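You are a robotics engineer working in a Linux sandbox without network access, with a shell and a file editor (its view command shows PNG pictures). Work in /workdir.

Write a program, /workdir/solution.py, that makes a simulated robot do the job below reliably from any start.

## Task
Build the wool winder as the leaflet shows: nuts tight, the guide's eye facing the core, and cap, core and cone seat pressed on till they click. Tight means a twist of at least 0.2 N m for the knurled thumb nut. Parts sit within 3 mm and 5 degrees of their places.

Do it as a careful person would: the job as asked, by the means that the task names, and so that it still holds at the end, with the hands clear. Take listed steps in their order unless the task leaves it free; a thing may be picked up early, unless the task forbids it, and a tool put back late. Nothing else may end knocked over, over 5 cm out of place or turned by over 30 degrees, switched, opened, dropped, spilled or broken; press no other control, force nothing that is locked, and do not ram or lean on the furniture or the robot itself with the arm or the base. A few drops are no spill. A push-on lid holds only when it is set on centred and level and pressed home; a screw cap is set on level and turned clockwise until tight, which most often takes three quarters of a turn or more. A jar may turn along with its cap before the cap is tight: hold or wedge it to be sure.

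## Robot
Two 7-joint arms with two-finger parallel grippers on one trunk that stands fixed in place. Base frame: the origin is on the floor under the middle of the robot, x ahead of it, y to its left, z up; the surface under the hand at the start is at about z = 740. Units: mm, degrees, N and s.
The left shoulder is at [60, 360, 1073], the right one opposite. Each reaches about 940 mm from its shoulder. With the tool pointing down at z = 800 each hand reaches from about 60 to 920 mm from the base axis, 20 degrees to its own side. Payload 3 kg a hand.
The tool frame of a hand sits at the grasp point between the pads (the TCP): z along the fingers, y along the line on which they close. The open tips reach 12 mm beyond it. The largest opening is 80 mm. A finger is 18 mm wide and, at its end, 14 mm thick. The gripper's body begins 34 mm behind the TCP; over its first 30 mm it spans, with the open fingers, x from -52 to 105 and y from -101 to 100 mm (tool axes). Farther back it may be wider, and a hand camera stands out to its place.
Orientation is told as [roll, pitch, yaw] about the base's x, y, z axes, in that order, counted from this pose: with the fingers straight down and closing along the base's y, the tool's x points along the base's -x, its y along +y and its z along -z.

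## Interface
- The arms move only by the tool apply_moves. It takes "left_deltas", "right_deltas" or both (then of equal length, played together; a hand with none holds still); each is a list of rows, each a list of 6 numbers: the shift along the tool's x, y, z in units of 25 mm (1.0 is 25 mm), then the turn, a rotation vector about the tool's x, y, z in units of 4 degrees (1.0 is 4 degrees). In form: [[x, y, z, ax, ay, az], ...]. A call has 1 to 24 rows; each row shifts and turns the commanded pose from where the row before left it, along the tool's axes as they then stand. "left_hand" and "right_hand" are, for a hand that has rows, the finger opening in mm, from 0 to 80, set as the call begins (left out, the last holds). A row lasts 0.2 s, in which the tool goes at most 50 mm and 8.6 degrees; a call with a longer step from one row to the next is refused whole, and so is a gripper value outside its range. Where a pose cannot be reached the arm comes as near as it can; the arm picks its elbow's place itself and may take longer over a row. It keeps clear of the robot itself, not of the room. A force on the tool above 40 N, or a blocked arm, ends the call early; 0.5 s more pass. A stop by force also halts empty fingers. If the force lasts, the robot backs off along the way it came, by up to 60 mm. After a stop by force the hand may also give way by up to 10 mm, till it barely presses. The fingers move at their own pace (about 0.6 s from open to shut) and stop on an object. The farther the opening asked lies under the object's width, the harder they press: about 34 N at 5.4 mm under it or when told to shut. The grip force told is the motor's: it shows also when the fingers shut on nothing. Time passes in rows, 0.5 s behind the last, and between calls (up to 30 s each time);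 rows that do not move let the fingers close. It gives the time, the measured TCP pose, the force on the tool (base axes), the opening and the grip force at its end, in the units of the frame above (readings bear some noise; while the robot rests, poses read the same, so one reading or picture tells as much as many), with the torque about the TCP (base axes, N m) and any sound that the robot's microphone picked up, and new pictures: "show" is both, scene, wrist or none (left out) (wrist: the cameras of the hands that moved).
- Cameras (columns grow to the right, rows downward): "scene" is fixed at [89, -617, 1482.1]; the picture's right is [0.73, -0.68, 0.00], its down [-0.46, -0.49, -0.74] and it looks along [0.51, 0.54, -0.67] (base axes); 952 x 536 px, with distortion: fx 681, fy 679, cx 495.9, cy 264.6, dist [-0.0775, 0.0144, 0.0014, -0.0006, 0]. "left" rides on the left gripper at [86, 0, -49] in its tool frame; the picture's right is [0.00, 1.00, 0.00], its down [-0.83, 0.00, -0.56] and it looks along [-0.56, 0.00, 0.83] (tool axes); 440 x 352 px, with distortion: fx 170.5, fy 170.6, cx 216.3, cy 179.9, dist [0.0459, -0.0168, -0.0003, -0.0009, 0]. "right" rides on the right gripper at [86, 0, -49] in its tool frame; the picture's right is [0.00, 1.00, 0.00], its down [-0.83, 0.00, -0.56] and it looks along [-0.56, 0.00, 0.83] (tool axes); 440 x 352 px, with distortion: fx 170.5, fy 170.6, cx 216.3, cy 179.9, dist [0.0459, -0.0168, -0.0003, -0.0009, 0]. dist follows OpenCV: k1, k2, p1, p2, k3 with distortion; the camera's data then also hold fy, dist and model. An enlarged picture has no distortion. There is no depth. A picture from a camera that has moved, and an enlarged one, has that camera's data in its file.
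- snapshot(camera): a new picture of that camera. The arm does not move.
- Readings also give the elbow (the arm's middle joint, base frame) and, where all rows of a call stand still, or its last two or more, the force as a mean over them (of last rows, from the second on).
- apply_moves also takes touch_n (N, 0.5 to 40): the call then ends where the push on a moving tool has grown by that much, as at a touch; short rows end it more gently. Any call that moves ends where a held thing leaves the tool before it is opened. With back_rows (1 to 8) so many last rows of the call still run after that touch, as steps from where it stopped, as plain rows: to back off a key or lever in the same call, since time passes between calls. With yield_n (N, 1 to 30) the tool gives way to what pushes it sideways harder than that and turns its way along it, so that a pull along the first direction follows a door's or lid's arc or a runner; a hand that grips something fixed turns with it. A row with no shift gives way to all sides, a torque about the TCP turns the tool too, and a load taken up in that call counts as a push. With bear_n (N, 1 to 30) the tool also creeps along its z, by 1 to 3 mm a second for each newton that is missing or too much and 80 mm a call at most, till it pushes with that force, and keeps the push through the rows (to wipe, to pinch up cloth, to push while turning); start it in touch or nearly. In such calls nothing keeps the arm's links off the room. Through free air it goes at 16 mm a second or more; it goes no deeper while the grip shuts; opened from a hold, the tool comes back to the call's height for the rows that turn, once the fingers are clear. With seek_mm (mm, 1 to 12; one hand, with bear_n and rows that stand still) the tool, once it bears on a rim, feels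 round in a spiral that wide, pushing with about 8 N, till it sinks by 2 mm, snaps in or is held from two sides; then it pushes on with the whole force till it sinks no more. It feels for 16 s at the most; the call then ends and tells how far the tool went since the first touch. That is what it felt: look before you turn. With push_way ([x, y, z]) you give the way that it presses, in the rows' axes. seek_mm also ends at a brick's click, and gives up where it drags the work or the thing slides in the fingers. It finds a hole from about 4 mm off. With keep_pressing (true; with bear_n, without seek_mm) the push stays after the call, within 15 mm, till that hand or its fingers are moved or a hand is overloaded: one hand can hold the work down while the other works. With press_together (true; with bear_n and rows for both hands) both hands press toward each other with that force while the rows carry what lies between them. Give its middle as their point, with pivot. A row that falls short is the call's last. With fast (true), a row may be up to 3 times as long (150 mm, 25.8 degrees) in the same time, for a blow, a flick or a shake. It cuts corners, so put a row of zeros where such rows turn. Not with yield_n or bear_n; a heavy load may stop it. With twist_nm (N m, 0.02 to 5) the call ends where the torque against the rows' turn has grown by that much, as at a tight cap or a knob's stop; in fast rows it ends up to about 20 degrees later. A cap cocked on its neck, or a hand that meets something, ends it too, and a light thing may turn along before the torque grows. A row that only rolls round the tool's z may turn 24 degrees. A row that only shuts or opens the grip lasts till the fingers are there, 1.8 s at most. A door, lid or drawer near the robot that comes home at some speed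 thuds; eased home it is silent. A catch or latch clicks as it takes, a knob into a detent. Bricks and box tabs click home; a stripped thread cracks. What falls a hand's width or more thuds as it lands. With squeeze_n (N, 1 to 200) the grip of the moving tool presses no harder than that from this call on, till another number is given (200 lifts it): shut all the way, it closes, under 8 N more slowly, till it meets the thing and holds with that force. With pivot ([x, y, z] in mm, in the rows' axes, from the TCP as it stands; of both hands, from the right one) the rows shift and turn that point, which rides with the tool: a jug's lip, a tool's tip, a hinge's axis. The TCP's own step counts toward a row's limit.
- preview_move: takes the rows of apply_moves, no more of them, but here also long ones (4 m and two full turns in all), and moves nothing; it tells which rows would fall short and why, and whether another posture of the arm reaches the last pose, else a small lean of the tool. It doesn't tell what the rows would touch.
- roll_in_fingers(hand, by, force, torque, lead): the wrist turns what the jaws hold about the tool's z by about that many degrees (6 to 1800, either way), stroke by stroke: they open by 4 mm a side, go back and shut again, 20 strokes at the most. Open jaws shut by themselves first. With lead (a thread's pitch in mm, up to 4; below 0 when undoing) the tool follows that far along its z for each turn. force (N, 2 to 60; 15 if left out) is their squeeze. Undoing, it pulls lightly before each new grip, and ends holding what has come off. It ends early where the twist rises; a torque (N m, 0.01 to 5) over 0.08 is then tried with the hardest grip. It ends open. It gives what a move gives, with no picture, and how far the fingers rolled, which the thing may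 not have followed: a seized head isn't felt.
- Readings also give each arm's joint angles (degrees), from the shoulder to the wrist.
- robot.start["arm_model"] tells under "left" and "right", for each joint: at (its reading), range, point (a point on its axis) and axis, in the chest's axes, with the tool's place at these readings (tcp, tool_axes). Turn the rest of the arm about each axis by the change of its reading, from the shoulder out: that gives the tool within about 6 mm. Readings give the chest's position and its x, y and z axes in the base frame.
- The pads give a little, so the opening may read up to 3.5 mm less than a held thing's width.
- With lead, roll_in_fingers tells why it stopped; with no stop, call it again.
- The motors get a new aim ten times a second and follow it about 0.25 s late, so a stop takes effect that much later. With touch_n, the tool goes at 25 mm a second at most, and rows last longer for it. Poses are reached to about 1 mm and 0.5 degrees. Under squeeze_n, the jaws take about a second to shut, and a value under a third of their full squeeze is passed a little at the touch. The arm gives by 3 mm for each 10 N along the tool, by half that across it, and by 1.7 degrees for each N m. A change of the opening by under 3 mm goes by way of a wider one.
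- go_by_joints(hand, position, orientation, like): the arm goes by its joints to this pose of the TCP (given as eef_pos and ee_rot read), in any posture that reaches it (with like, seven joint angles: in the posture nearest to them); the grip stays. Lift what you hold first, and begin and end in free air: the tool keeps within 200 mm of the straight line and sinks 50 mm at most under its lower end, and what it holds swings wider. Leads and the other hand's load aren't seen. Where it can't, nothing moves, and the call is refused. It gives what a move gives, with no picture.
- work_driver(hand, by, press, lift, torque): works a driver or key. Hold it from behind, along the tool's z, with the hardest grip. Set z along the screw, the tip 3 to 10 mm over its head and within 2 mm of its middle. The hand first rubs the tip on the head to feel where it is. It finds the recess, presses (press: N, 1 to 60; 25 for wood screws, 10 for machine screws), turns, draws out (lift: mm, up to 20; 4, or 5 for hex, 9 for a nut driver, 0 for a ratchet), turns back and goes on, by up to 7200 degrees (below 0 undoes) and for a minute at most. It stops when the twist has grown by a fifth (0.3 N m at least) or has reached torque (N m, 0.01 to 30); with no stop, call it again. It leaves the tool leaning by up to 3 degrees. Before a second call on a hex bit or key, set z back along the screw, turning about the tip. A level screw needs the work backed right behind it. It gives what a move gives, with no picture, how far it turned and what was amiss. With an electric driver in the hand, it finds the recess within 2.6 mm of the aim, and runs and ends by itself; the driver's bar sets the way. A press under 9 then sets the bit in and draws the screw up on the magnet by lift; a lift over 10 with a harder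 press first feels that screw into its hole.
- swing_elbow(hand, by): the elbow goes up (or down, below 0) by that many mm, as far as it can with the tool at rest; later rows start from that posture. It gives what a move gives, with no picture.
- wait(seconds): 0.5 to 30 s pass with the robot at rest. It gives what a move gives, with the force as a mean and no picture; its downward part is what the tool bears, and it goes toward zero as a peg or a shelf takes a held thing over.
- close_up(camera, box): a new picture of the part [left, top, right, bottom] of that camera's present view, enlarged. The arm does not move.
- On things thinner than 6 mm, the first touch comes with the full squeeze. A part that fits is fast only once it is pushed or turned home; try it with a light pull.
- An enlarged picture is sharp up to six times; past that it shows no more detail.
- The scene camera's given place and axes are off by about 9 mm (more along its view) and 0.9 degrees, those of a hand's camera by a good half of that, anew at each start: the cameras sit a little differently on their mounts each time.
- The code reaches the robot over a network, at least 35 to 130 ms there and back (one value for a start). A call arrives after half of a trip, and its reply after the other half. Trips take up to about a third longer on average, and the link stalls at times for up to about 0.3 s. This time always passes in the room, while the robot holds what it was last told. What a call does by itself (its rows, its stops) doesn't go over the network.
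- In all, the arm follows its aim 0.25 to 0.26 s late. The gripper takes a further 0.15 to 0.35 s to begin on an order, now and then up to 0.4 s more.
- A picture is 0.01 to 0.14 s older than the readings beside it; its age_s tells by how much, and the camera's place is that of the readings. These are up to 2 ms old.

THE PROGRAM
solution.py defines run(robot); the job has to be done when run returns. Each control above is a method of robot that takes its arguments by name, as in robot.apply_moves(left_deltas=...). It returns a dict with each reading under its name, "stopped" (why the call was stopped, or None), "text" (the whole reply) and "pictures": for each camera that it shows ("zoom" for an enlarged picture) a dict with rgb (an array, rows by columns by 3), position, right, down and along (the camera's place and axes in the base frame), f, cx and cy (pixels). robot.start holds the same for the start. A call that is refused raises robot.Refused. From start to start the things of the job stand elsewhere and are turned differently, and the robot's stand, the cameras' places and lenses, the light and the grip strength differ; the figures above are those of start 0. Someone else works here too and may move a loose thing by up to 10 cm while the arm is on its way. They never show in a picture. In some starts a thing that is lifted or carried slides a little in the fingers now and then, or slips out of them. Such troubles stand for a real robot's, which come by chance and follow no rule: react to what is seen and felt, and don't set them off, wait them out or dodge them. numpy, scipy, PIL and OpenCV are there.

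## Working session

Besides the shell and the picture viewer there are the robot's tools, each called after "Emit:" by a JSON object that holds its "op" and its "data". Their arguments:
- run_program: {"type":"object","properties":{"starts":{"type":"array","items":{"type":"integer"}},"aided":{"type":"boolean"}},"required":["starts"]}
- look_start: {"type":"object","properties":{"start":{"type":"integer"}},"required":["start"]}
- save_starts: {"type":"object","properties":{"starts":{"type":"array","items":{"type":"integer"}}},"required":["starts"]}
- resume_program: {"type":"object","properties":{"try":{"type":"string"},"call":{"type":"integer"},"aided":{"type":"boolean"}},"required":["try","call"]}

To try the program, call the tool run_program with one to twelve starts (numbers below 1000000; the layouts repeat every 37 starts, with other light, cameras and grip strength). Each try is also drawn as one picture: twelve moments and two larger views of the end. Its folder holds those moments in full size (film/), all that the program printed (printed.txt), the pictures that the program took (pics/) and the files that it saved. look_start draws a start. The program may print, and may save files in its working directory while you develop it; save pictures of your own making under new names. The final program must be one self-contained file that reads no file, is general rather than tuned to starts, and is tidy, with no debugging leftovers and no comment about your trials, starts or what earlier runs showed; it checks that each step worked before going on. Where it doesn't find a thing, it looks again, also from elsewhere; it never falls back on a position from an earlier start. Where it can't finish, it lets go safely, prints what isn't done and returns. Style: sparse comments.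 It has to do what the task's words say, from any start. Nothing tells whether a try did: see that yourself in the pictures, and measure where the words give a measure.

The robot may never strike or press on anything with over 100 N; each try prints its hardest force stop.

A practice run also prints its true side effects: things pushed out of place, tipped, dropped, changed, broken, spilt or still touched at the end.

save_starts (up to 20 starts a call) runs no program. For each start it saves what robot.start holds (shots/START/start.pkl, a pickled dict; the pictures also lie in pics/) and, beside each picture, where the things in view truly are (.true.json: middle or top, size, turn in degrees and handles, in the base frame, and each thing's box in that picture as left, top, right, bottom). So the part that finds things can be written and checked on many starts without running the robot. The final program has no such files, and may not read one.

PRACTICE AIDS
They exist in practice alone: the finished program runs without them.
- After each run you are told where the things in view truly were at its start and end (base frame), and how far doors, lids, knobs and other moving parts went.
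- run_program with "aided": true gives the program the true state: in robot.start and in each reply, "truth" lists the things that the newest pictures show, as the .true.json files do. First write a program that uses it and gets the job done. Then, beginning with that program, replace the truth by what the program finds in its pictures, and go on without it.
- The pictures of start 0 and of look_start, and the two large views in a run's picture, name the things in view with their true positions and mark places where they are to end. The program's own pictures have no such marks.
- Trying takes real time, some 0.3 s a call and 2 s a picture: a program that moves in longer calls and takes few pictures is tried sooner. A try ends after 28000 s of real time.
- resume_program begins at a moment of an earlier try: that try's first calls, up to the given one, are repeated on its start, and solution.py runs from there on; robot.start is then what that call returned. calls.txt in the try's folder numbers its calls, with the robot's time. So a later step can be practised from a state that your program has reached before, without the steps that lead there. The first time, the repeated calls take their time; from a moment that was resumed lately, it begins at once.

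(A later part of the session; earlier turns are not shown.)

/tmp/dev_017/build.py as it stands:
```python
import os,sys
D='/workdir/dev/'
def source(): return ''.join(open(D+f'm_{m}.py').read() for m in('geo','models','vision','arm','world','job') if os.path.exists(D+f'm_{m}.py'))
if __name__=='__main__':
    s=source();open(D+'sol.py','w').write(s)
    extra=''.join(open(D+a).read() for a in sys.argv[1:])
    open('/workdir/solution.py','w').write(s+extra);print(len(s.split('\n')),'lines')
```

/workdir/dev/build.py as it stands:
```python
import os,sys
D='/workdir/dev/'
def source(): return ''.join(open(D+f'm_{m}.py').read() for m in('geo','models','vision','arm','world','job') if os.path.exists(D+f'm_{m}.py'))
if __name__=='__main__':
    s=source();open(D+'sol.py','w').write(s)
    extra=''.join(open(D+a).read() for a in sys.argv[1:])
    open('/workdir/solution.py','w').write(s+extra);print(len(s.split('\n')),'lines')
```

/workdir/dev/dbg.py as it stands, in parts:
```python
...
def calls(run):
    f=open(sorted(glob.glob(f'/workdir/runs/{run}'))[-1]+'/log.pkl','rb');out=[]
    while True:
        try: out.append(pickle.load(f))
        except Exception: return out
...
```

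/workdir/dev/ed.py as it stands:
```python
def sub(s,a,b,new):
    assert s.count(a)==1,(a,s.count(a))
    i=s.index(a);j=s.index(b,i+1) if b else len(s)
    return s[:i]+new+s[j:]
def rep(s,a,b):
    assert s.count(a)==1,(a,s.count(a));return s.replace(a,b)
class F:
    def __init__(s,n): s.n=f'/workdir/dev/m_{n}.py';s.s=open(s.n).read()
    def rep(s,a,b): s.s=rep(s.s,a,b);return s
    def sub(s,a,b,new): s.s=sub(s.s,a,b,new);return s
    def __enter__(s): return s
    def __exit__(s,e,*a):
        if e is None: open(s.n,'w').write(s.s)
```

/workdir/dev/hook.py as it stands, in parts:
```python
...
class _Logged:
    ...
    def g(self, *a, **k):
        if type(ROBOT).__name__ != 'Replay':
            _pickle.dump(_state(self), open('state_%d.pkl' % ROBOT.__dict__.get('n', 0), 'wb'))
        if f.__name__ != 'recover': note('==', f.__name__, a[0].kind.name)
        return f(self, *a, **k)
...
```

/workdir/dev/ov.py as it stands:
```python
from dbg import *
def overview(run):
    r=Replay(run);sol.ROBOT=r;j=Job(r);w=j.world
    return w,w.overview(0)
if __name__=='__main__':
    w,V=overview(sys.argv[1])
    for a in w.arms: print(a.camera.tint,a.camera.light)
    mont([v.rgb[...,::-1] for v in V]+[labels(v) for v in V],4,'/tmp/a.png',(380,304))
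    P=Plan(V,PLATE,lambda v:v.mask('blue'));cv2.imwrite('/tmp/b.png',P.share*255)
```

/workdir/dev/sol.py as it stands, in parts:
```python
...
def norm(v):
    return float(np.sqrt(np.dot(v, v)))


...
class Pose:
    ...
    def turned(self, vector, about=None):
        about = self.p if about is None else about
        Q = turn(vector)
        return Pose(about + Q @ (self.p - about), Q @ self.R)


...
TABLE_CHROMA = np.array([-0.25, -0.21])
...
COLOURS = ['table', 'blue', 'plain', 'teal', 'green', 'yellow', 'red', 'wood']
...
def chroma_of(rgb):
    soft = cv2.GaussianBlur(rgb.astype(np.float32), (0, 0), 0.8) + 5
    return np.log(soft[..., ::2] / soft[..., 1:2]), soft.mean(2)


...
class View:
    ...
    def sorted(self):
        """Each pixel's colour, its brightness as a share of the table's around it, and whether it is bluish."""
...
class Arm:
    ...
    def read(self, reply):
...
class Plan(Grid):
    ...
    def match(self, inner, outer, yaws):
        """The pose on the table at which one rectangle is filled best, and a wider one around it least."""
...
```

View /tmp/a.png

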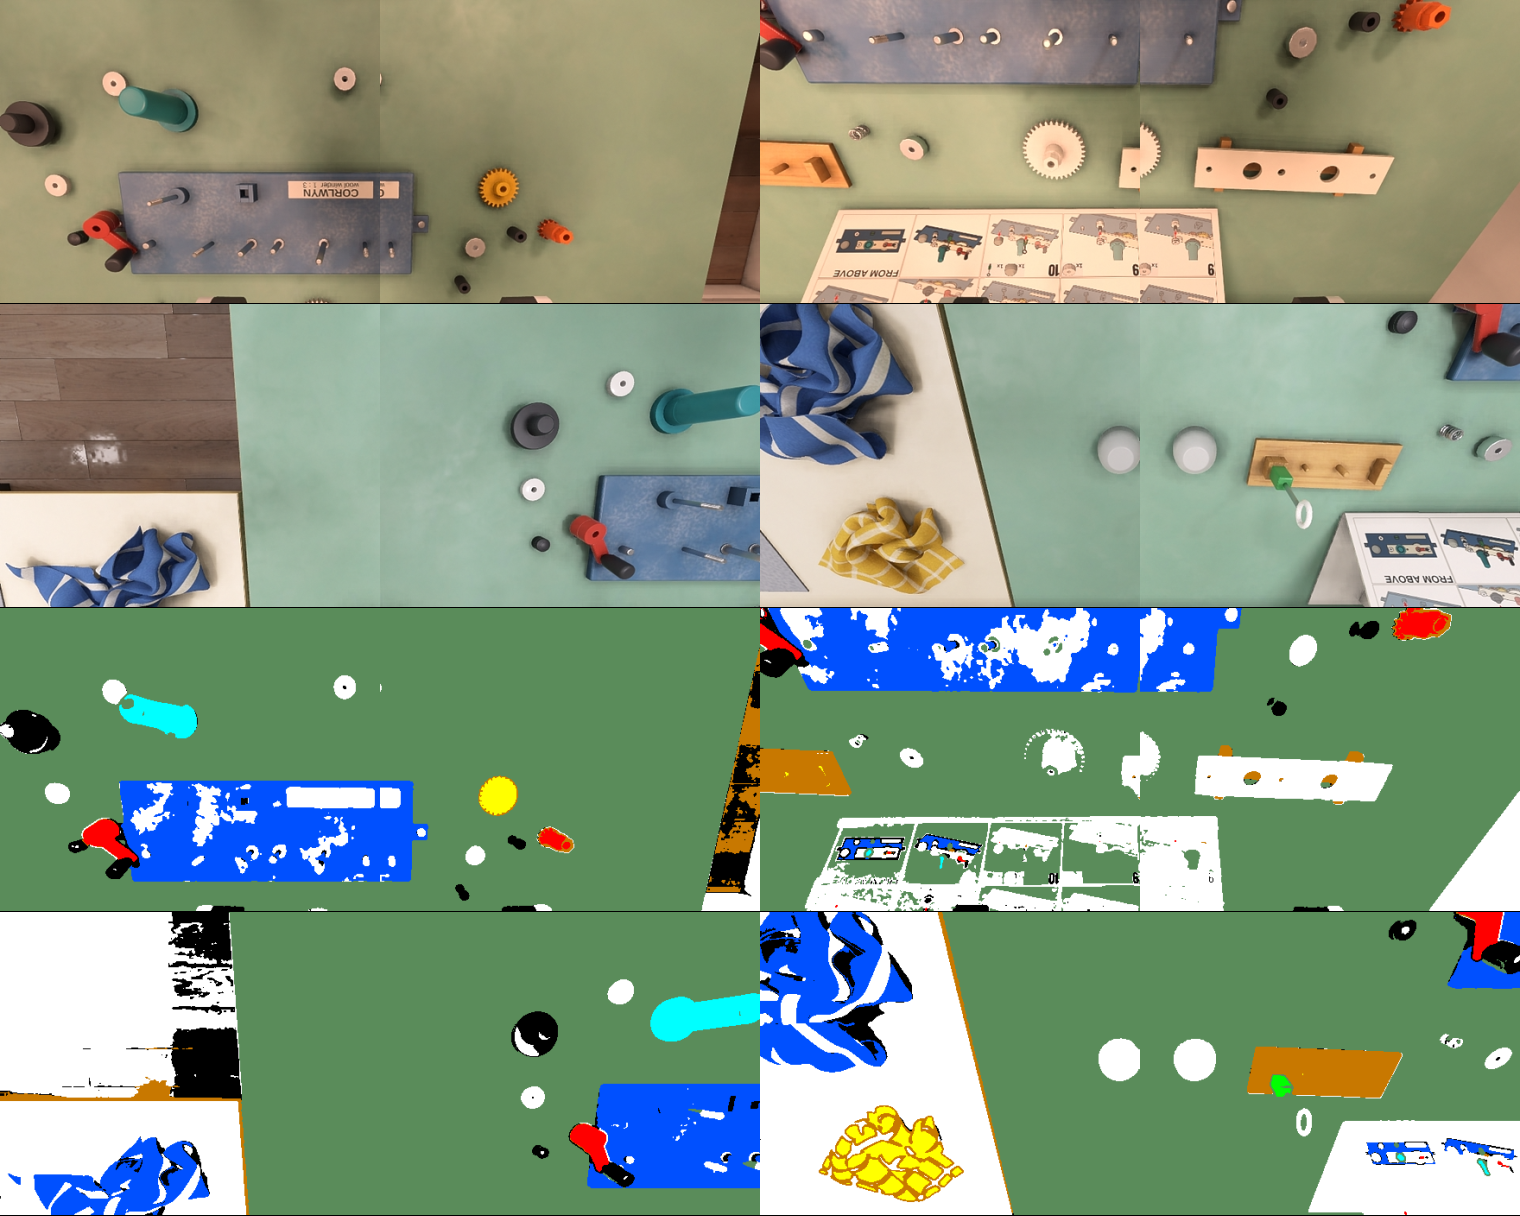

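```bash
cd /workdir/dev; export OMP_NUM_THREADS=1 OPENBLAS_NUM_THREADS=1; python - <<'E'
from ov import *
for run in ('030_start151','027_start48','028_start118','030_start150'):
    w,V=overview(run)
    for a,vs in zip(w.arms,(V[:4],V[4:])):
        print(run,a.side,a.camera.tint,round(float(a.camera.light)),vs[2].rgb.shape)
        rgb=np.concatenate([v.rgb for v in vs]);names=np.concatenate([v.sorted[0] for v in vs]);ch,li=chroma_of(rgb);ch=ch-a.camera.tint
        tab=names==0
        print('   table red pct',np.percentile(rgb[tab][:,0],[50,99,99.9]),'light pct',np.percentile(li[tab],[50,99,99.9])/a.camera.light)
        for lo,hi in ((150,180),(180,200),(200,215),(215,230),(230,240),(240,248),(248,256)):
            m=(rgb[...,1]>=lo)&(rgb[...,1]<hi)&(np.linalg.norm(ch-TABLE_CHROMA,axis=-1)>0.1)&(abs(ch).max(-1)<0.33)
            if m.sum()>200: print('   G',lo,m.sum(),np.median(rgb[m],0),np.median(ch[m],0),'as table %.2f'%tab[m].mean())
E
```

```text
030_start151 left [ 0.29 -0.07] 144 (351, 440, 3)
   table red pct [156. 255. 255.] light pct [1.   1.61 1.62]
   G 150 16830 [185. 159. 146.] [-0.14 -0.03] as table 0.06
   G 180 7774 [245. 192. 156.] [-0.05 -0.15] as table 0.03
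   G 200 10734 [255. 208. 170.] [-0.1  -0.13] as table 0.02
   G 215 24797 [255. 222. 186.] [-0.15 -0.1 ] as table 0.52
   G 230 6271 [255. 231. 196.] [-0.19 -0.09] as table 0.96
   G 240 526 [255. 242. 211.] [-0.2  -0.08] as table 0.96
   G 248 261 [255. 253. 222.] [-0.24 -0.06] as table 0.98
030_start151 right [0.09 0.1 ] 168 (351, 440, 3)
   table red pct [151. 173. 179.] light pct [1.   1.13 1.15]
   G 150 12614 [175. 168. 161.] [-0.05 -0.15] as table 0.03
   G 180 9559 [203. 191. 178.] [-0.04 -0.16] as table 0.03
   G 200 25511 [225. 211. 195.] [-0.03 -0.18] as table 0.00
   G 215 27932 [233. 220. 206.] [-0.03 -0.17] as table 0.00
   G 230 23347 [245. 234. 225.] [-0.04 -0.15] as table 0.00
   G 240 878 [251. 242. 239.] [-0.06 -0.11] as table 0.00
   G 248 706 [255. 253. 252.] [-0.07 -0.1 ] as table 0.00
027_start48 left [0.06 0.08] 188 (351, 440, 3)
   table red pct [167. 223. 229.] light pct [1.   1.29 1.31]
   G 150 13533 [150. 168. 183.] [-0.18  0.04] as table 0.09
   G 180 39032 [167. 190. 221.] [-0.2   0.06] as table 0.03
   G 200 24520 [180. 206. 238.] [-0.21  0.06] as table 0.02
   G 215 16785 [199. 221. 247.] [-0.17  0.02] as table 0.02
   G 230 6041 [220. 234. 245.] [-0.13 -0.05] as table 0.02
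   G 240 3298 [249. 244. 233.] [-0.04 -0.13] as table 0.05
   G 248 49756 [255. 255. 255.] [-0.06 -0.08] as table 0.01
027_start48 right [0.08 0.1 ] 187 (351, 440, 3)
   table red pct [168. 206. 212.] light pct [1.   1.19 1.22]
   G 150 36708 [143. 168. 198.] [-0.25  0.07] as table 0.05
   G 180 18219 [187. 188. 188.] [-0.1 -0.1] as table 0.01
   G 200 21122 [218. 208. 189.] [-0.03 -0.19] as table 0.01
   G 215 24561 [233. 221. 200.] [-0.03 -0.2 ] as table 0.00
   G 230 5404 [242. 233. 213.] [-0.04 -0.19] as table 0.01
   G 240 1668 [247. 244. 239.] [-0.07 -0.12] as table 0.01
   G 248 16768 [255. 255. 255.] [-0.08 -0.1 ] as table 0.00
028_start118 left [0.05 0.03] 139 (351, 440, 3)
   table red pct [124. 149. 158.] light pct [1.   1.18 1.23]
   G 150 7745 [157. 157. 147.] [-0.05 -0.11] as table 0.04
   G 180 5670 [193. 189. 174.] [-0.03 -0.11] as table 0.00
   G 200 9542 [216. 210. 193.] [-0.03 -0.1 ] as table 0.00
   G 215 22941 [227. 222. 203.] [-0.03 -0.1 ] as table 0.00
   G 230 904 [234. 231. 222.] [-0.04 -0.08] as table 0.00
028_start118 right [0.04 0.02] 169 (351, 440, 3)
   table red pct [151. 180. 184.] light pct [1.   1.18 1.19]
   G 150 40112 [136. 163. 182.] [-0.23  0.09] as table 0.02
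   G 180 17111 [168. 186. 199.] [-0.16  0.05] as table 0.03
   G 200 3958 [207. 207. 190.] [-0.05 -0.1 ] as table 0.02
   G 215 4221 [227. 221. 197.] [-0.04 -0.12] as table 0.00
   G 230 3272 [244. 235. 195.] [ 0.   -0.21] as table 0.00
   G 240 4320 [254. 244. 204.] [-0.01 -0.2 ] as table 0.00
   G 248 40769 [255. 255. 242.] [-0.04 -0.07] as table 0.00
030_start150 left [-0.01  0.08] 131 (351, 440, 3)
   table red pct [109. 137. 141.] light pct [1.   1.22 1.24]
   G 150 6980 [147. 157. 159.] [-0.05 -0.1 ] as table 0.07
   G 180 9206 [189. 194. 182.] [-0.01 -0.15] as table 0.00
   G 200 12721 [204. 210. 204.] [-0.02 -0.1 ] as table 0.00
   G 215 13588 [213. 219. 214.] [-0.02 -0.1 ] as table 0.00
   G 230 3442 [228. 233. 230.] [-0.01 -0.09] as table 0.00
   G 240 283 [235. 242. 239.] [-0.02 -0.09] as table 0.00
030_start150 right [0.03 0.06] 142 (351, 440, 3)
   table red pct [124. 138. 142.] light pct [1.   1.1  1.12]
   G 150 10718 [165. 165. 153.] [-0.03 -0.13] as table 0.03
   G 180 13350 [196. 193. 174.] [-0.   -0.17] as table 0.00
   G 200 50840 [213. 208. 187.] [-0.01 -0.16] as table 0.00
   G 215 5463 [221. 216. 197.] [-0.01 -0.14] as table 0.00
```

```bash
cd /workdir/dev; export OMP_NUM_THREADS=1 OPENBLAS_NUM_THREADS=1; python - <<'E'
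from ed import F
with F('vision') as f:
    f.rep("""        table = ((names == COLOURS.index('table')) & (light > 35)).astype(np.float32)
""","""        names[(self.rgb[..., 0] > 250) & (names == COLOURS.index('table'))] = COLOURS.index('plain')  # burnt-out white
        table = ((names == COLOURS.index('table')) & (light > 35)).astype(np.float32)
""")
E
python build.py hook.py; python final.py | tail -5; sed -n 108,120p ../runs/030_start25/notes.txt | cut -c1-260; python show.py 030_start25 276 297 right | cut -c1-230
```

```text
2433 lines
unused def press 2255
unused def screw 2291
unused var spent 865
2401 lines
[279 480s] examine platter ((platter 0.73)) [ 0.33 -0.93  0.03]
[279 480s] grasp right platter tcp in part [ 0.  0. 35.] lean 0.0 roll (419.55 -147.76) q7 -109.6
[282 484s]   shut 22.2 error [-0.02 -0.21 -0.61] force [-0.3  0.2  0. ]
[284 489s] TROUBLE Blocked('the right arm did not get through') ((left [ 431.1  480.9 1028.3] None) (right [ 426.  -109.3  875.4] stopped in row 18 (right hand): the arm was blocked; the commanded pose is now the measured one))
[287 492s] TROUBLE Refused('it found no way there; nothing moved') ((left [ 429.8  479.4 1030. ] None) (right [ 425.3 -110.4 1009.3] None))
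[289 496s]   load (0.63 0.44) [ 0.98  0.85 -0.5 ] [0.13 0.1  0.  ]
[293 501s] set down platter [421.02 -98.19 761.26]
[296 505s] TROUBLE Blocked('the right arm did not get through') ((left [ 429.8  479.4 1030. ] None) (right [ 417.4 -100.4  798.9] None))
[301 512s] == fit platter
[303 516s] examine platter ((platter 0.62)) [-0.49  1.08  0.04]
[303 516s] grasp right platter tcp in part [ 0.  0. 35.] lean 0.0 roll (369.58 -8.9) q7 2.0
[306 520s]   shut 22.2 error [ 0.67 -0.2   0.46] force [-0.7 -0.6 -0.9]
[309 524s] meeting [ 430.   -100.    867.98] [-0.1   0.99 -0.1 ] [-0.88 -0.04  0.47] [428.8   27.39 867.43] [-0.1  -0.99 -0.1 ] [-0.68  0.14 -0.72] 1
276 {'right': 3} [613.  147.2 849. ] [-0.6, 15.9, -164.4] w 39.6 q [   7   58   47   85  -63   48 -118] [] []
277 pic
278 {'right': 11, 'right_hand': 50.0} [397.3   6.1 817.2] [0.1, -0.2, -164.8] w 49.7 q [ -15   38   58  132  -56   39 -109] [] []
279 pic
280 {'right': 2, 'right_hand': 35.0} [398.5   5.1 802.6] [-0.3, 0.2, -165.3] w 34.9 q [ -13   40   55  132  -59   37 -107] [] []
281 {'right': 6, 'touch_n': 12} [397.8   5.  774.4] [-0.3, 0.2, -165.3] w 34.9 q [  -9   43   50  130  -63   36 -105] [] []
282 {'right': 1, 'squeeze_n': 200, 'right_hand': 0.0} [397.8   5.1 774.4] [-0.3, 0.2, -165.3] w 22.2 q [  -9   43   50  130  -63   36 -105] [] []
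283 preview {'right': 16} ['every row is in reach']
284 {'right': 18} [ 426.  -109.3  875.4] [-43.5, -77.1, 134.9] w 22.2 q [ -53   79   51  124 -139  -32   18] [] ['stopped in row 18 (right hand): the arm was blocked; the commanded pose is now the measured one']
285 {'left': 1} [ 425.8 -109.3  875.7] [-43.6, -77.0, 134.9] w 22.2 q [ -53   79   51  124 -139  -32   18] [] []
286 {'hand': 'left', 'position': [430.0, 480.0, 1030.0]} [ 425.8 -109.5  875.6] [-43.6, -77.0, 134.9] w 22.2 q [ -53   79   51  124 -139  -32   18] [] []
287 {'right': 5} [ 425.3 -110.4 1009.3] [-43.5, -77.0, 134.8] w 22.2 q [ -61   65   68  132 -138  -32   34] [] []
288 {'right': 17} [418.7 -99.  792.3] [-2.2, -1.9, 133.9] w 22.2 q [  44   36  -14  113 -159  -31   61] [] []
289 pic
290 {'right': 1} [419.  -97.3 787.1] [-2.3, -1.9, 133.9] w 22.2 q [  44   36  -14  113 -159  -30   61] [] []
291 {'right': 1} [420.2 -99.5 783.5] [0.1, 0.0, 135.3] w 22.2 q [  46   38  -14  110 -163  -32   65] [] []
292 {'right': 1} [420.2 -97.9 783.9] [-0.3, -0.1, 134.7] w 22.2 q [  46   38  -14  110 -163  -32   66] [] []
293 {'right': 4, 'touch_n': 4.0} [421.  -96.9 774.5] [0.2, 0.0, 134.7] w 22.2 q [  46   40  -14  109 -163  -32   65] [] ["stopped in row 4 (right hand): the force on the tool changed by as much as was asked; the commanded pose now
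294 {'right': 1, 'right_hand': 34.2} [420.3 -97.8 773.4] [0.2, 0.0, 134.7] w 33.9 q [  46   40  -14  110 -162  -32   65] [] []
295 {'right': 3} [418.3 -99.1 787.8] [-0.3, -0.2, 134.7] w 33.9 q [  46   37  -14  111 -163  -32   65] [] ['right hand out of reach, approached as far as the arm can: row 2 (row 2: joint 5, 6 at its end (1 is at the shoulder); sho
296 {'right': 21} [ 417.4 -100.4  798.9] [-0.9, 0.2, 134.7] w 33.9 q [  47   35  -15  112 -163  -32   65] [] ['right hand out of reach, approached as far as the arm can: row 1 (row 1: joint 5, 6 at its end (1 is at the shoulder); 
297 {'right': 4} [ 416.9 -101.1  805.9] [-1.4, 0.1, 134.7] w 33.9 q [  47   34  -15  113 -163  -32   65] [] ['right hand out of reach, approached as far as the arm can: row 1 (row 1: joint 5, 6 at its end (1 is at the shoulder); s
```

```bash
cd /workdir/dev; export OMP_NUM_THREADS=1 OPENBLAS_NUM_THREADS=1; grep -l "Blocked" ../runs/0[23]*/notes.txt | tr '\n' ' '; grep -h "Blocked" ../runs/02[6-9]*/notes.txt ../runs/03*/notes.txt | cut -c1-250; python - <<'E'
from dbg import *
import re
L=calls('030_start25')
print(L[284][2]['text'][:900]); print(np.array(L[284][1]['right_deltas']).round(2))
for run in sorted(glob.glob('/workdir/runs/0[23][89 0]*/notes.txt')):
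    run=run.split('/')[-2];N=open(f'/workdir/runs/{run}/notes.txt').read().split('\n');L=None
    for i,l in enumerate(N):
        if 'meeting' in l:
            L=L or calls(run);n=int(re.match(r'\[(\d+)',l).group(1));g=[x for x in N[:i] if 'grasp' in x][-1];side=g.split()[3];n0=int(re.match(r'\[(\d+)',g).group(1))
            rs=[r for nm,k,r in L[n0:n+8] if nm=='apply_moves']
            q=np.array([r[f'{side}_joint angles'] for r in rs]);o='left' if side=='right' else 'right'
            q2=np.array([r[f'{o}_joint angles'] for r in rs])
            print(run[4:],side[0],np.array(rs[1][f'{side}_eef_pos'][:2]).round(),g.split('roll')[1].split(')')[0].split()[1],l.split()[-1],'q5',abs(q[:,4]).max().round(),'q6',q[:,5].min().round(),'q2',abs(q[:,1]).max().round(),'| other q5',abs(q2[:,4]).max().round(),'q6',q2[:,5].min().round())
E
ls ../runs/030_start25/film
```

```text
../runs/022_start13/notes.txt ../runs/023_start42/notes.txt ../runs/024_start37/notes.txt ../runs/024_start39/notes.txt ../runs/024_start45/notes.txt ../runs/025_start56/notes.txt ../runs/026_start46/notes.txt ../runs/026_start47/notes.txt ../runs/026_start48/notes.txt ../runs/026_start55/notes.txt ../runs/027_start56/notes.txt ../runs/027_start74/notes.txt ../runs/027_start77/notes.txt ../runs/027_start92/notes.txt ../runs/028_start113/notes.txt ../runs/028_start121/notes.txt ../runs/028_start125/notes.txt ../runs/030_start25/notes.txt ../runs/030_start60/notes.txt [162 331s] TROUBLE Blocked('the right arm did not get through') ((left [ 430.2  479.3 1030.5] None) (right [438.9 139.7 873.6] None))
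[580 1206s] TROUBLE Blocked('the left arm did not get through') ((left [705.8  11.  868.2] None) (right [ 430.8 -481.7 1028.7] None))
[958 1483s] TROUBLE Blocked('the left arm did not get through') ((left [518.9 -91.2 840.2] None) (right [ 429.4 -477.3 1031. ] None))
[675 1414s] TROUBLE Blocked('the right arm did not get through') ((left [ 430.1  481.5 1031.2] None) (right [411.9 168.3 782.3] None))
[406 785s] TROUBLE Blocked('the right arm did not get through') ((left [ 430.   479.5 1029.8] None) (right [401.7 -30.3 789.4] stopped in row 1 (right hand): the held thing left the tool; the commanded pose is now the measured one))
[1105 1994s] TROUBLE Blocked('the right arm did not get through') ((left [ 430.4  479.9 1029.9] None) (right [554.8  79.8 895.8] None))
[407 688s] TROUBLE Blocked('the right arm did not get through') ((left [420.4  19.9 774.7] None) (right [428.3 -81.8 887.9] stopped in row 12 (right hand): the force on the tool passed its limit at 40 N (the readings are from after the stop) (hand on
[429 704s] TROUBLE Blocked('the right arm did not get through') ((left [ 428.6  480.7 1030.1] None) (right [423.4 -86.1 925.3] None))
[236 429s] TROUBLE Blocked('the right arm did not get through') ((left [ 430.5  479.2 1030.6] None) (right [553.3  78.1 888.3] None))
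[47 76s] TROUBLE Blocked('the left arm did not get through') ((left [507.4 416.2 998.8] None) (right [ 430.8 -479.8 1030. ] None))
[303 553s] TROUBLE Blocked('the left arm did not get through') ((left [604.5 -56.9 828.4] None) (right [ 430.8 -483.7 1030.8] None))
[585 964s] TROUBLE Blocked('the right arm did not get through') ((left [ 431.2  481.5 1031.8] None) (right [ 554.  -164.8  774.8] stopped in row 9 (right hand): the force on the tool passed its limit at 47 N (the readings are from after the stop); th
[284 489s] TROUBLE Blocked('the right arm did not get through') ((left [ 431.1  480.9 1028.3] None) (right [ 426.  -109.3  875.4] stopped in row 18 (right hand): the arm was blocked; the commanded pose is now the measured one))
[296 505s] TROUBLE Blocked('the right arm did not get through') ((left [ 429.8  479.4 1030. ] None) (right [ 417.4 -100.4  798.9] None))
[318 549s] TROUBLE Blocked('the left arm did not get through') ((left [620.3  51.2 854.6] stopped in row 13 (left hand): the force on the tool passed its limit at 40 N (the readings are from after the stop); the commanded pose is now the measured one
[324 560s] TROUBLE Blocked('the left arm did not get through') ((left [622.7  51.2 854.1] stopped in row 13 (left hand): the force on the tool passed its limit at 40 N (the readings are from after the stop); the commanded pose is now the measured one
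[330 570s] TROUBLE Blocked('the left arm did not get through') ((left [622.4  51.8 854.2] stopped in row 13 (left hand): the force on the tool passed its limit at 40 N (the readings are from after the stop); the commanded pose is now the measured one
[336 580s] TROUBLE Blocked('the left arm did not get through') ((left [622.4  49.5 854.3] stopped in row 13 (left hand): the force on the tool passed its limit at 40 N (the readings are from after the stop); the commanded pose is now the measured one
clock: 488.9
left_eef_pos: [431.5, 480.4, 1027.3]
left_ee_rot: [0.1, -0.1, -0.3]
left_contact_force: [-0.3, -0.1, -1.1]
left_wrist_torque: [0.05, 0.05, 0.02]
left_gripper_width: 40.5
left_grip_force: 0.1
left_joint angles: [10.2, -27.6, -27.7, 150.4, -15.3, 55.2, -6.2]
left_elbow: [-13.4, 411.4, 1388.2]
right_eef_pos: [426.0, -109.3, 875.4]
right_ee_rot: [-43.5, -77.1, 134.9]
right_contact_force: [-0.1, 0.3, -0.2]
right_wrist_torque: [-0.03, 0.06, 0.0]
right_gripper_width: 22.2
right_grip_force: 34.3
right_joint angles: [-53.5, 79.1, 51.6, 124.5, -139.4, -32.9, 18.8]
right_elbow: [300.9, -578.6, 1081.1]
right joints allow a turn about the tool's z of: [100.0, -250.0]
the right forearm leant on something, up to 86 N
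chest position: [0.5, -0.4, 1073.0]
chest axes: [[1.0, 0.0, -0.0003], [0.0, 1.0, 0.0002], [0.0003, -0.0002, 1.0]]
hardest press of base, trunk or arm so far: 39 N
stops so far
[[ 0.    0.   -0.82  0.    0.    0.  ]
 [ 0.    0.    0.    0.    0.    0.  ]
 [-0.39  0.32 -0.03  1.32  0.25  1.58]
 [-0.33  0.35 -0.05  1.34  0.11  1.58]
 [-0.26  0.38 -0.08  1.35 -0.04  1.58]
 [-0.17  0.38 -0.11  1.33 -0.19  1.58]
 [-0.08  0.36 -0.13  1.31 -0.34  1.58]
 [ 0.01  0.32 -0.16  1.26 -0.48  1.58]
 [ 0.08  0.21 -0.26  1.2  -0.61  1.58]
 [ 0.12  0.07 -0.34  1.13 -0.74  1.58]
 [ 0.06 -0.17 -0.53  1.04 -0.86  1.58]
 [ 0.   -0.33 -0.57  0.94 -0.97  1.58]
 [-0.01 -0.39 -0.5   0.82 -1.07  1.58]
 [-0.01 -0.44 -0.43  0.7  -1.15  1.58]
 [-0.02 -0.46 -0.35  0.57 -1.22  1.58]
 [-0.01 -0.47 -0.29  0.43 -1.28  1.58]
 [ 0.11 -0.44 -0.22  0.29 -1.32  1.58]
 [-0.01 -0.11 -0.05  0.05 -0.31  0.37]]
start111 r [ 900. -264.] -51.19 0 q5 125.0 q6 -12.0 q2 77.0 | other q5 98.0 q6 55.0
start112 r [ 546. -288.] -66.61 0 q5 51.0 q6 8.0 q2 93.0 | other q5 91.0 q6 54.0
start113 r [ 611. -177.] -146.5 0 q5 40.0 q6 -2.0 q2 98.0 | other q5 30.0 q6 41.0
start114 r [ 469. -108.] -13.4 1 q5 33.0 q6 12.0 q2 89.0 | other q5 100.0 q6 56.0
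start118 r [ 696. -279.] -153.83 0 q5 37.0 q6 7.0 q2 45.0 | other q5 80.0 q6 42.0
start118 r [ 481. -117.] -15.03 0 q5 44.0 q6 2.0 q2 97.0 | other q5 25.0 q6 43.0
start119 r [ 733. -195.] -23.71 0 q5 34.0 q6 -29.0 q2 73.0 | other q5 112.0 q6 37.0
start119 r [ 896. -358.] 0.05 0 q5 70.0 q6 18.0 q2 73.0 | other q5 84.0 q6 55.0
start121 r [309. 227.] -62.98 1 q5 42.0 q6 -27.0 q2 90.0 | other q5 96.0 q6 55.0
start121 r [ 783. -157.] -29.31 0 q5 85.0 q6 28.0 q2 69.0 | other q5 25.0 q6 43.0
start121 r [ 750. -185.] 51.47 1 q5 9.0 q6 20.0 q2 54.0 | other q5 55.0 q6 24.0
start121 r [440. -46.] -29.48 0 q5 26.0 q6 -3.0 q2 59.0 | other q5 74.0 q6 52.0
start123 r [ 609. -204.] -14.07 0 q5 49.0 q6 10.0 q2 98.0 | other q5 84.0 q6 54.0
start125 r [522. -87.] -89.46 1 q5 44.0 q6 24.0 q2 81.0 | other q5 107.0 q6 55.0
start126 r [763. -57.] -66.68 1 q5 38.0 q6 4.0 q2 92.0 | other q5 100.0 q6 55.0
start128 r [ 521. -283.] 39.53 0 q5 89.0 q6 16.0 q2 36.0 | other q5 105.0 q6 54.0
start152 r [ 509. -558.] -98.91 0 q5 92.0 q6 17.0 q2 42.0 | other q5 85.0 q6 55.0
start154 r [537.  90.] -61.74 1 q5 56.0 q6 16.0 q2 80.0 | other q5 99.0 q6 56.0
start157 r [ 587. -323.] -56.12 0 q5 36.0 q6 24.0 q2 80.0 | other q5 107.0 q6 54.0
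start159 r [ 809. -350.] -44.14 0 q5 69.0 q6 27.0 q2 69.0 | other q5 92.0 q6 54.0
start161 l [536.  18.] -87.59 1 q5 56.0 q6 22.0 q2 87.0 | other q5 108.0 q6 55.0
start161 r [ 631. -325.] -86.53 0 q5 115.0 q6 29.0 q2 36.0 | other q5 91.0 q6 55.0
start20 r [ 455. -441.] -11.72 0 q5 88.0 q6 10.0 q2 45.0 | other q5 48.0 q6 23.0
start21 r [ 674. -199.] -17.08 1 q5 103.0 q6 21.0 q2 67.0 | other q5 95.0 q6 55.0
start22 r [ 557. -486.] -44.13 0 q5 52.0 q6 23.0 q2 89.0 | other q5 106.0 q6 55.0
start23 l [ 401. -241.] -44.48 1 q5 35.0 q6 -4.0 q2 96.0 | other q5 82.0 q6 54.0
start24 r [444. 108.] -24.34 1 q5 44.0 q6 1.0 q2 99.0 | other q5 82.0 q6 55.0
start25 r [400.   6.] 77.23 1 q5 39.0 q6 18.0 q2 91.0 | other q5 112.0 q6 55.0
start26 r [740. -20.] -137.25 1 q5 80.0 q6 32.0 q2 64.0 | other q5 93.0 q6 54.0
start148 r [ 892. -273.] -51.22 0 q5 128.0 q6 -11.0 q2 77.0 | other q5 104.0 q6 56.0
start149 r [ 546. -290.] -81.77 0 q5 57.0 q6 9.0 q2 99.0 | other q5 92.0 q6 55.0
start150 r [ 612. -175.] -131.5 0 q5 68.0 q6 26.0 q2 74.0 | other q5 79.0 q6 55.0
start153 r [ 428. -293.] -34.55 0 q5 84.0 q6 6.0 q2 64.0 | other q5 86.0 q6 55.0
start155 r [ 696. -281.] -153.71 0 q5 47.0 q6 10.0 q2 44.0 | other q5 79.0 q6 43.0
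start155 r [ 482. -115.] -14.8 0 q5 40.0 q6 3.0 q2 97.0 | other q5 28.0 q6 42.0
start156 r [ 733. -194.] -23.68 0 q5 35.0 q6 -29.0 q2 75.0 | other q5 114.0 q6 40.0
start156 r [ 896. -358.] 0.09 0 q5 69.0 q6 17.0 q2 74.0 | other q5 39.0 q6 49.0
start25 r [421. -97.] -8.9 1 q5 54.0 q6 14.0 q2 64.0 | other q5 110.0 q6 55.0
start57 r [ 455. -442.] 63.25 0 q5 93.0 q6 11.0 q2 43.0 | other q5 108.0 q6 53.0
start60 r [ 410. -282.] -47.48 0 q5 116.0 q6 14.0 q2 53.0 | other q5 93.0 q6 55.0
start62 r [398.   7.] 77.43 1 q5 71.0 q6 18.0 q2 53.0 | other q5 112.0 q6 55.0
start63 r [742. -20.] -150.57 1 q5 60.0 q6 20.0 q2 77.0 | other q5 53.0 q6 41.0
00_0s.png
01_35s.png
02_77s.png
03_118s.png
04_169s.png
05_241s.png
06_383s.png
07_528s.png
08_695s.png
09_813s.png
10_951s.png
11_1074s.png
```

```bash
cd /workdir/dev; export OMP_NUM_THREADS=1 OPENBLAS_NUM_THREADS=1; cat > leant.py <<'E'
from dbg import *
import re
for pat in sys.argv[1:]:
  for run in sorted(glob.glob(f'/workdir/runs/{pat}/log.pkl')):
    run=run.split('/')[-2];L=calls(run);last=None
    for i,(n,k,r) in enumerate(L):
        t=r.get('text','')
        for line in t.split('\n'):
            if 'leant' in line or 'rammed' in line:
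                side='left' if 'left' in line else 'right'
                print(run,i,n,line,np.round(r.get(f'{side}_joint angles')),r.get(f'{side}_eef_pos'))
            if line.startswith('hardest press'): last=line
    if last: print(run,last)
E
python leant.py '02[6-9]*' '030*'; sed -n 118,150p ../runs/030_start60/notes.txt | cut -c1-220
```

```text
030_start25 284 apply_moves the right forearm leant on something, up to 86 N [ -54.   79.   52.  124. -139.  -33.   19.] [426.0, -109.3, 875.4]
030_start25 hardest press of base, trunk or arm so far: 39 N
[295 512s]   load (0.6 0.54) [ 0.64  0.25 -0.08] [-0.05  0.13  0.  ]
[295 512s]   base shift True [-0.38 -1.03 -0.  ]
[295 512s]   verify orange gear 0.78 [-0.16 -0.68  0.23] turn 0.88
[299 516s]   lowered 0.33 force [-1.7  0.2  5.2] off [ 0.51 -0.11]
[302 519s]   verify platter 0.68 [ 0.4  -0.03  0.36] turn -0.0
[303 523s] == fit axle cap
[305 526s] examine axle cap ((spacer 0.26) (axle cap 0.62) (tension spring 0.19)) [-0.81  1.43  0.02]
[305 526s] grasp right axle cap tcp in part [ 0.  0. 16.] lean 0.0 roll (631.7 -27.83) q7 -54.7
[308 530s]   shut 16.9 error [-0.62 -0.08 -0.22] force [ 0.2 -0.3 -0.2]
[311 537s]   load (0.57 0.51) [-0.42  0.35 -0.39] [ 0.09  1.71 -0.  ]
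[311 537s]   base shift False [0. 0. 0.]
[311 537s]   verify crank 0.61 [ 0.16  1.04 -0.13] turn -1.96
[313 539s]   lowered 1.82 force [-0.9 -1.6  6.6] off [ 0.11 -0.09]
[316 542s]   verify axle cap 0.69 [-0.66 -1.11  0.5 ] turn 0.0
[317 545s] == press axle cap
[318 549s] TROUBLE Blocked('the left arm did not get through') ((left [620.3  51.2 854.6] stopped in row 13 (left hand): the force on the tool passed its limit at 40 N (the readings are from after the stop); the commande
[323 557s] == press axle cap
[324 560s] TROUBLE Blocked('the left arm did not get through') ((left [622.7  51.2 854.1] stopped in row 13 (left hand): the force on the tool passed its limit at 40 N (the readings are from after the stop); the commande
[329 567s] == press axle cap
[330 570s] TROUBLE Blocked('the left arm did not get through') ((left [622.4  51.8 854.2] stopped in row 13 (left hand): the force on the tool passed its limit at 40 N (the readings are from after the stop); the commande
[335 577s] == press axle cap
[336 580s] TROUBLE Blocked('the left arm did not get through') ((left [622.4  49.5 854.3] stopped in row 13 (left hand): the force on the tool passed its limit at 40 N (the readings are from after the stop); the commande
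[341 587s] == press axle cap
[344 595s]   pressed 1.09 [0.5 2.  2.1] (heard: snap)
[345 596s] == fit core
[348 602s] examine core ((core 0.77)) [-0.31  0.49  0.05]
[348 602s] grasp right core tcp in part [ 0.  0. 77.] lean 0.0 roll (322.6 -17.72) q7 -18.2
[351 606s]   shut 28.6 error [-0.61  0.42  0.05] force [0.1 0.3 0.9]
[353 611s]   load (0.71 0.65) [-0.06  0.5  -1.05] [-0.27  0.37 -0.  ]
[353 611s]   base shift True [-0.6  -0.68 -0.  ]
[353 611s]   verify platter 0.63 [0.51 0.28 0.02] turn 0.0
[357 616s]   lowered 0.82 force [-1.  -1.5  4.5] off [0.12 0.03]
[360 619s]   verify core 0.79 [ 0.06  0.2  -0.17] turn 0.0
```

```bash
cd /workdir/dev; export OMP_NUM_THREADS=1 OPENBLAS_NUM_THREADS=1; cat > fk.py <<'E'
from dbg import *
def joints_at(start,side,q):
    m=start['arm_model'][side];J=m['joints'] if 'joints' in m else m
    T=Pose();out=[]
    for j,a in zip(J,q):
        p,ax=np.array(j['point'],float),np.array(j['axis'],float)
        out.append(T(p)+[0,0,1073]);T=T@Pose().turned(ax*(a-j['at']),p)
    return np.array(out),T(np.array(m['tcp'],float))+[0,0,1073]
if __name__=='__main__':
    L=calls('030_start25');s=L[0][2];print(str(s['arm_model']['right'])[:900])
    P,t=joints_at(s,'right',L[284][2]['right_joint angles']);print(P,t)
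    print(L[284][2]['text'][880:])
E
python fk.py
```

```text
{'at': [4.74, -2.05, 3.01, 114.1, 0.11, 67.94, 7.71], 'range': [[-164.0, 164.0], [-99.0, 99.0], [-164.0, 164.0], [6.0, 174.0], [-164.0, 164.0], [-33.0, 179.0], [-209.0, 119.0]], 'point': [[60.0, -360.0, 0.0], [60.0, -360.0, 0.0], [48.8, -360.9, 315.8], [130.4, -349.8, 318.7], [513.8, -297.8, 251.0], [513.8, -297.8, 251.0], [601.0, -286.0, 144.0]], 'axis': [[0.0, 0.0, 1.0], [-0.0826, 0.9966, 0.0], [-0.0356, -0.0029, 0.9994], [-0.1348, 0.9909, -0.0019], [0.9185, 0.1242, -0.3755], [-0.1341, 0.991, 0.0], [0.0, 0.0, -1.0]], 'slides': [False, False, False, False, False, False, False], 'tcp': [601.0, -286.0, 44.0], 'tool_axes': [[-1.0, 0.0, 0.0], [0.0, 1.0, 0.0], [0.0, 0.0, -1.0]]}Traceback (most recent call last):
  File "/workdir/dev/fk.py", line 11, in <module>
    P,t=joints_at(s,'right',L[284][2]['right_joint angles']);print(P,t)
        ~~~~~~~~~^^^^^^^^^^^^^^^^^^^^^^^^^^^^^^^^^^^^^^^^^^^
  File "/workdir/dev/fk.py", line 6, in joints_at
    p,ax=np.array(j['point'],float),np.array(j['axis'],float)
                  ~^^^^^^^^^
TypeError: string indices must be integers, not 'str'
```

```bash
cd /workdir/dev; export OMP_NUM_THREADS=1 OPENBLAS_NUM_THREADS=1; cat > fk.py <<'E'
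from dbg import *
def joints_at(start,side,q):
    m=start['arm_model'][side];T=Pose();out=[]
    for p,ax,at,a in zip(np.array(m['point']),np.array(m['axis']),m['at'],q):
        out.append(T(p)+[0,0,1073]);T=T@Pose().turned(ax*(a-at),p)
    return np.array(out),T(np.array(m['tcp'],float))+[0,0,1073]
if __name__=='__main__':
    L=calls('030_start25');s=L[0][2]
    P,t=joints_at(s,'right',L[284][2]['right_joint angles']);print(P,t)
    print(L[284][2]['text'][880:])
    import re
    out=[]
    for run in sorted(glob.glob('/workdir/runs/0[23][890]*/log.pkl')):
        run=run.split('/')[-2];L=calls(run)
        for i,(n,k,r) in enumerate(L):
            if n=='apply_moves':
                for side in ('left','right'):
                    if f'{side}_deltas' in k:
                        q=r[f'{side}_joint angles'];P,t=joints_at(L[0][2],side,q)
                        out.append((P[4][2]-740,run,i,side,np.round(q),P[4].round(),t.round()))
    for o in sorted(out,key=by_first)[:25]: print(*o)
    print('q6');
    for o in sorted(out,key=lambda o:o[4][5])[:12]: print(*o)
E
python fk.py
```

```text
[[  60.   -360.   1073.  ]
 [  60.   -360.   1073.  ]
 [ 244.59 -609.44 1132.68]
 [ 302.24 -578.77 1082.41]
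 [ 469.11 -325.73  832.59]
 [ 469.11 -325.73  832.59]
 [ 426.8  -207.99  892.07]] [ 425.78 -109.31  875.9 ]
r: 39 N
stops so far: 1
stopped in row 18 (right hand): the arm was blocked; the commanded pose is now the measured one
92.59301165897477 030_start25 284 right [ -54.   79.   52.  124. -139.  -33.   19.] [ 469. -326.  833.] [ 426. -109.  876.]
122.64653371827058 030_start25 442 right [ -14.   80.   34.   62.  -66.   11. -156.] [ 711. -302.  863.] [ 882. -202.  756.]
122.84749123730671 030_start25 441 right [ -14.   80.   34.   62.  -65.   11. -157.] [ 710. -302.  863.] [ 881. -203.  756.]
123.55646577757796 028_start126 411 right [ -11.   86.   35.   47.  -53.   17. -168.] [ 735. -315.  864.] [ 922. -245.  760.]
124.03979778338612 028_start126 410 right [ -11.   86.   35.   47.  -53.   17. -168.] [ 735. -315.  864.] [ 922. -246.  760.]
131.7845405920517 028_start121 74 right [-29.  90.  61. 134. -22. -22.  86.] [328. -94. 872.] [429. 100. 818.]
132.4209633093884 028_start121 69 right [-29.  90.  61. 134. -22. -22.  86.] [329. -94. 872.] [430. 100. 819.]
146.6832448352426 028_start112 411 right [ -15.   77.   22.   57.  -43.   20. -159.] [ 728. -396.  887.] [ 908. -364.  755.]
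146.6832448352426 028_start112 412 right [ -15.   77.   22.   57.  -43.   20. -159.] [ 728. -396.  887.] [ 908. -364.  755.]
146.77639656336692 028_start126 409 right [ -15.   77.   31.   61.  -57.   12. -159.] [ 721. -331.  887.] [ 902. -250.  781.]
146.7943238913548 030_start25 440 right [ -16.   73.   32.   71.  -68.    9. -150.] [ 699. -314.  887.] [ 864. -207.  777.]
149.06314588503415 030_start149 381 right [-160.  -80.  147.   55.   60.   24. -208.] [ 732. -323.  889.] [ 908. -364.  756.]
149.25557937432018 030_start149 382 right [-160.  -80.  147.   55.   59.   24. -207.] [ 732. -323.  889.] [ 909. -364.  756.]
152.63627902511212 029_start25 396 right [  -5.   64.   16.   80.  -31.   -1. -172.] [ 674. -293.  893.] [ 858. -213.  791.]
152.6591932257611 029_start25 440 right [  -7.   65.   17.   78.  -41.    0. -163.] [ 680. -303.  893.] [ 859. -213.  789.]
153.095626522472 028_start121 67 right [-51.  86.  59. 148. -28. -13.  85.] [ 329. -205.  893.] [430. -11. 840.]
153.73788639341205 029_start25 462 right [  -8.   65.   18.   78.  -44.    1. -161.] [ 682. -305.  894.] [ 858. -211.  790.]
154.0423872000432 029_start25 418 right [  -6.   64.   16.   79.  -37.   -0. -166.] [ 678. -298.  894.] [ 858. -212.  791.]
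154.34496283100157 029_start25 374 right [   2.   62.    7.   81.  -27.   -3. -164.] [ 671. -283.  894.] [ 856. -209.  791.]
154.80366814519596 029_start25 484 right [  -9.   66.   19.   77.  -48.    2. -158.] [ 685. -308.  895.] [ 859. -212.  789.]
155.5147648540568 030_start62 485 right [ -17.   71.   32.   74.  -68.    8. -151.] [ 693. -318.  896.] [ 856. -208.  786.]
156.43128333889842 030_start25 436 right [ -17.   70.   31.   74.  -69.    8. -149.] [ 694. -320.  896.] [ 857. -209.  788.]
157.25248953073697 030_start62 432 right [ -16.   70.   30.   74.  -68.    8. -148.] [ 693. -318.  897.] [ 856. -208.  787.]
157.49487833825413 030_start62 443 right [ -16.   70.   30.   74.  -66.    8. -149.] [ 694. -315.  897.] [ 858. -207.  787.]
157.64591947139206 030_start25 416 right [ -16.   70.   30.   74.  -68.    7. -148.] [ 693. -319.  898.] [ 856. -210.  788.]
q6
92.59301165897477 030_start25 284 right [ -54.   79.   52.  124. -139.  -33.   19.] [ 469. -326.  833.] [ 426. -109.  876.]
240.721496319469 030_start25 287 right [ -62.   66.   68.  132. -138.  -33.   35.] [ 488. -324.  981.] [ 425. -110. 1009.]
250.63059633724424 030_start25 291 right [  46.   38.  -14.  111. -164.  -33.   66.] [502. -67. 991.] [420. -99. 784.]
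254.79416889837933 030_start25 295 right [  46.   38.  -15.  112. -163.  -33.   66.] [500. -70. 995.] [418. -99. 788.]
267.09022694929877 030_start25 296 right [  47.   36.  -16.  113. -163.  -33.   66.] [ 497.  -71. 1007.] [ 417. -100.  799.]
274.14232103191114 030_start25 297 right [  47.   34.  -16.  114. -163.  -33.   66.] [ 496.  -74. 1014.] [ 417. -102.  805.]
284.24930751648753 030_start25 300 right [  48.   33.  -16.  115. -164.  -33.   66.] [ 492.  -74. 1024.] [ 415. -101.  815.]
201.8074185017822 028_start112 418 right [  65.   45.  -47.  137.  -41.  -32. -116.] [ 439. -251.  942.] [ 557. -135.  789.]
201.8074185017822 028_start112 419 right [  65.   45.  -47.  137.  -41.  -32. -116.] [ 439. -251.  942.] [ 557. -135.  789.]
481.1947903800374 028_start113 47 left [  46.    5.  -59.  124. -164.  -32.  117.] [ 504.  451. 1221.] [507. 417. 999.]
482.2451192468618 028_start113 48 left [  46.    5.  -59.  124. -165.  -32.  118.] [ 504.  450. 1222.] [ 507.  416. 1000.]
251.02933601578184 030_start25 292 right [  46.   38.  -14.  111. -163.  -32.   66.] [502. -68. 991.] [420. -98. 784.]
```

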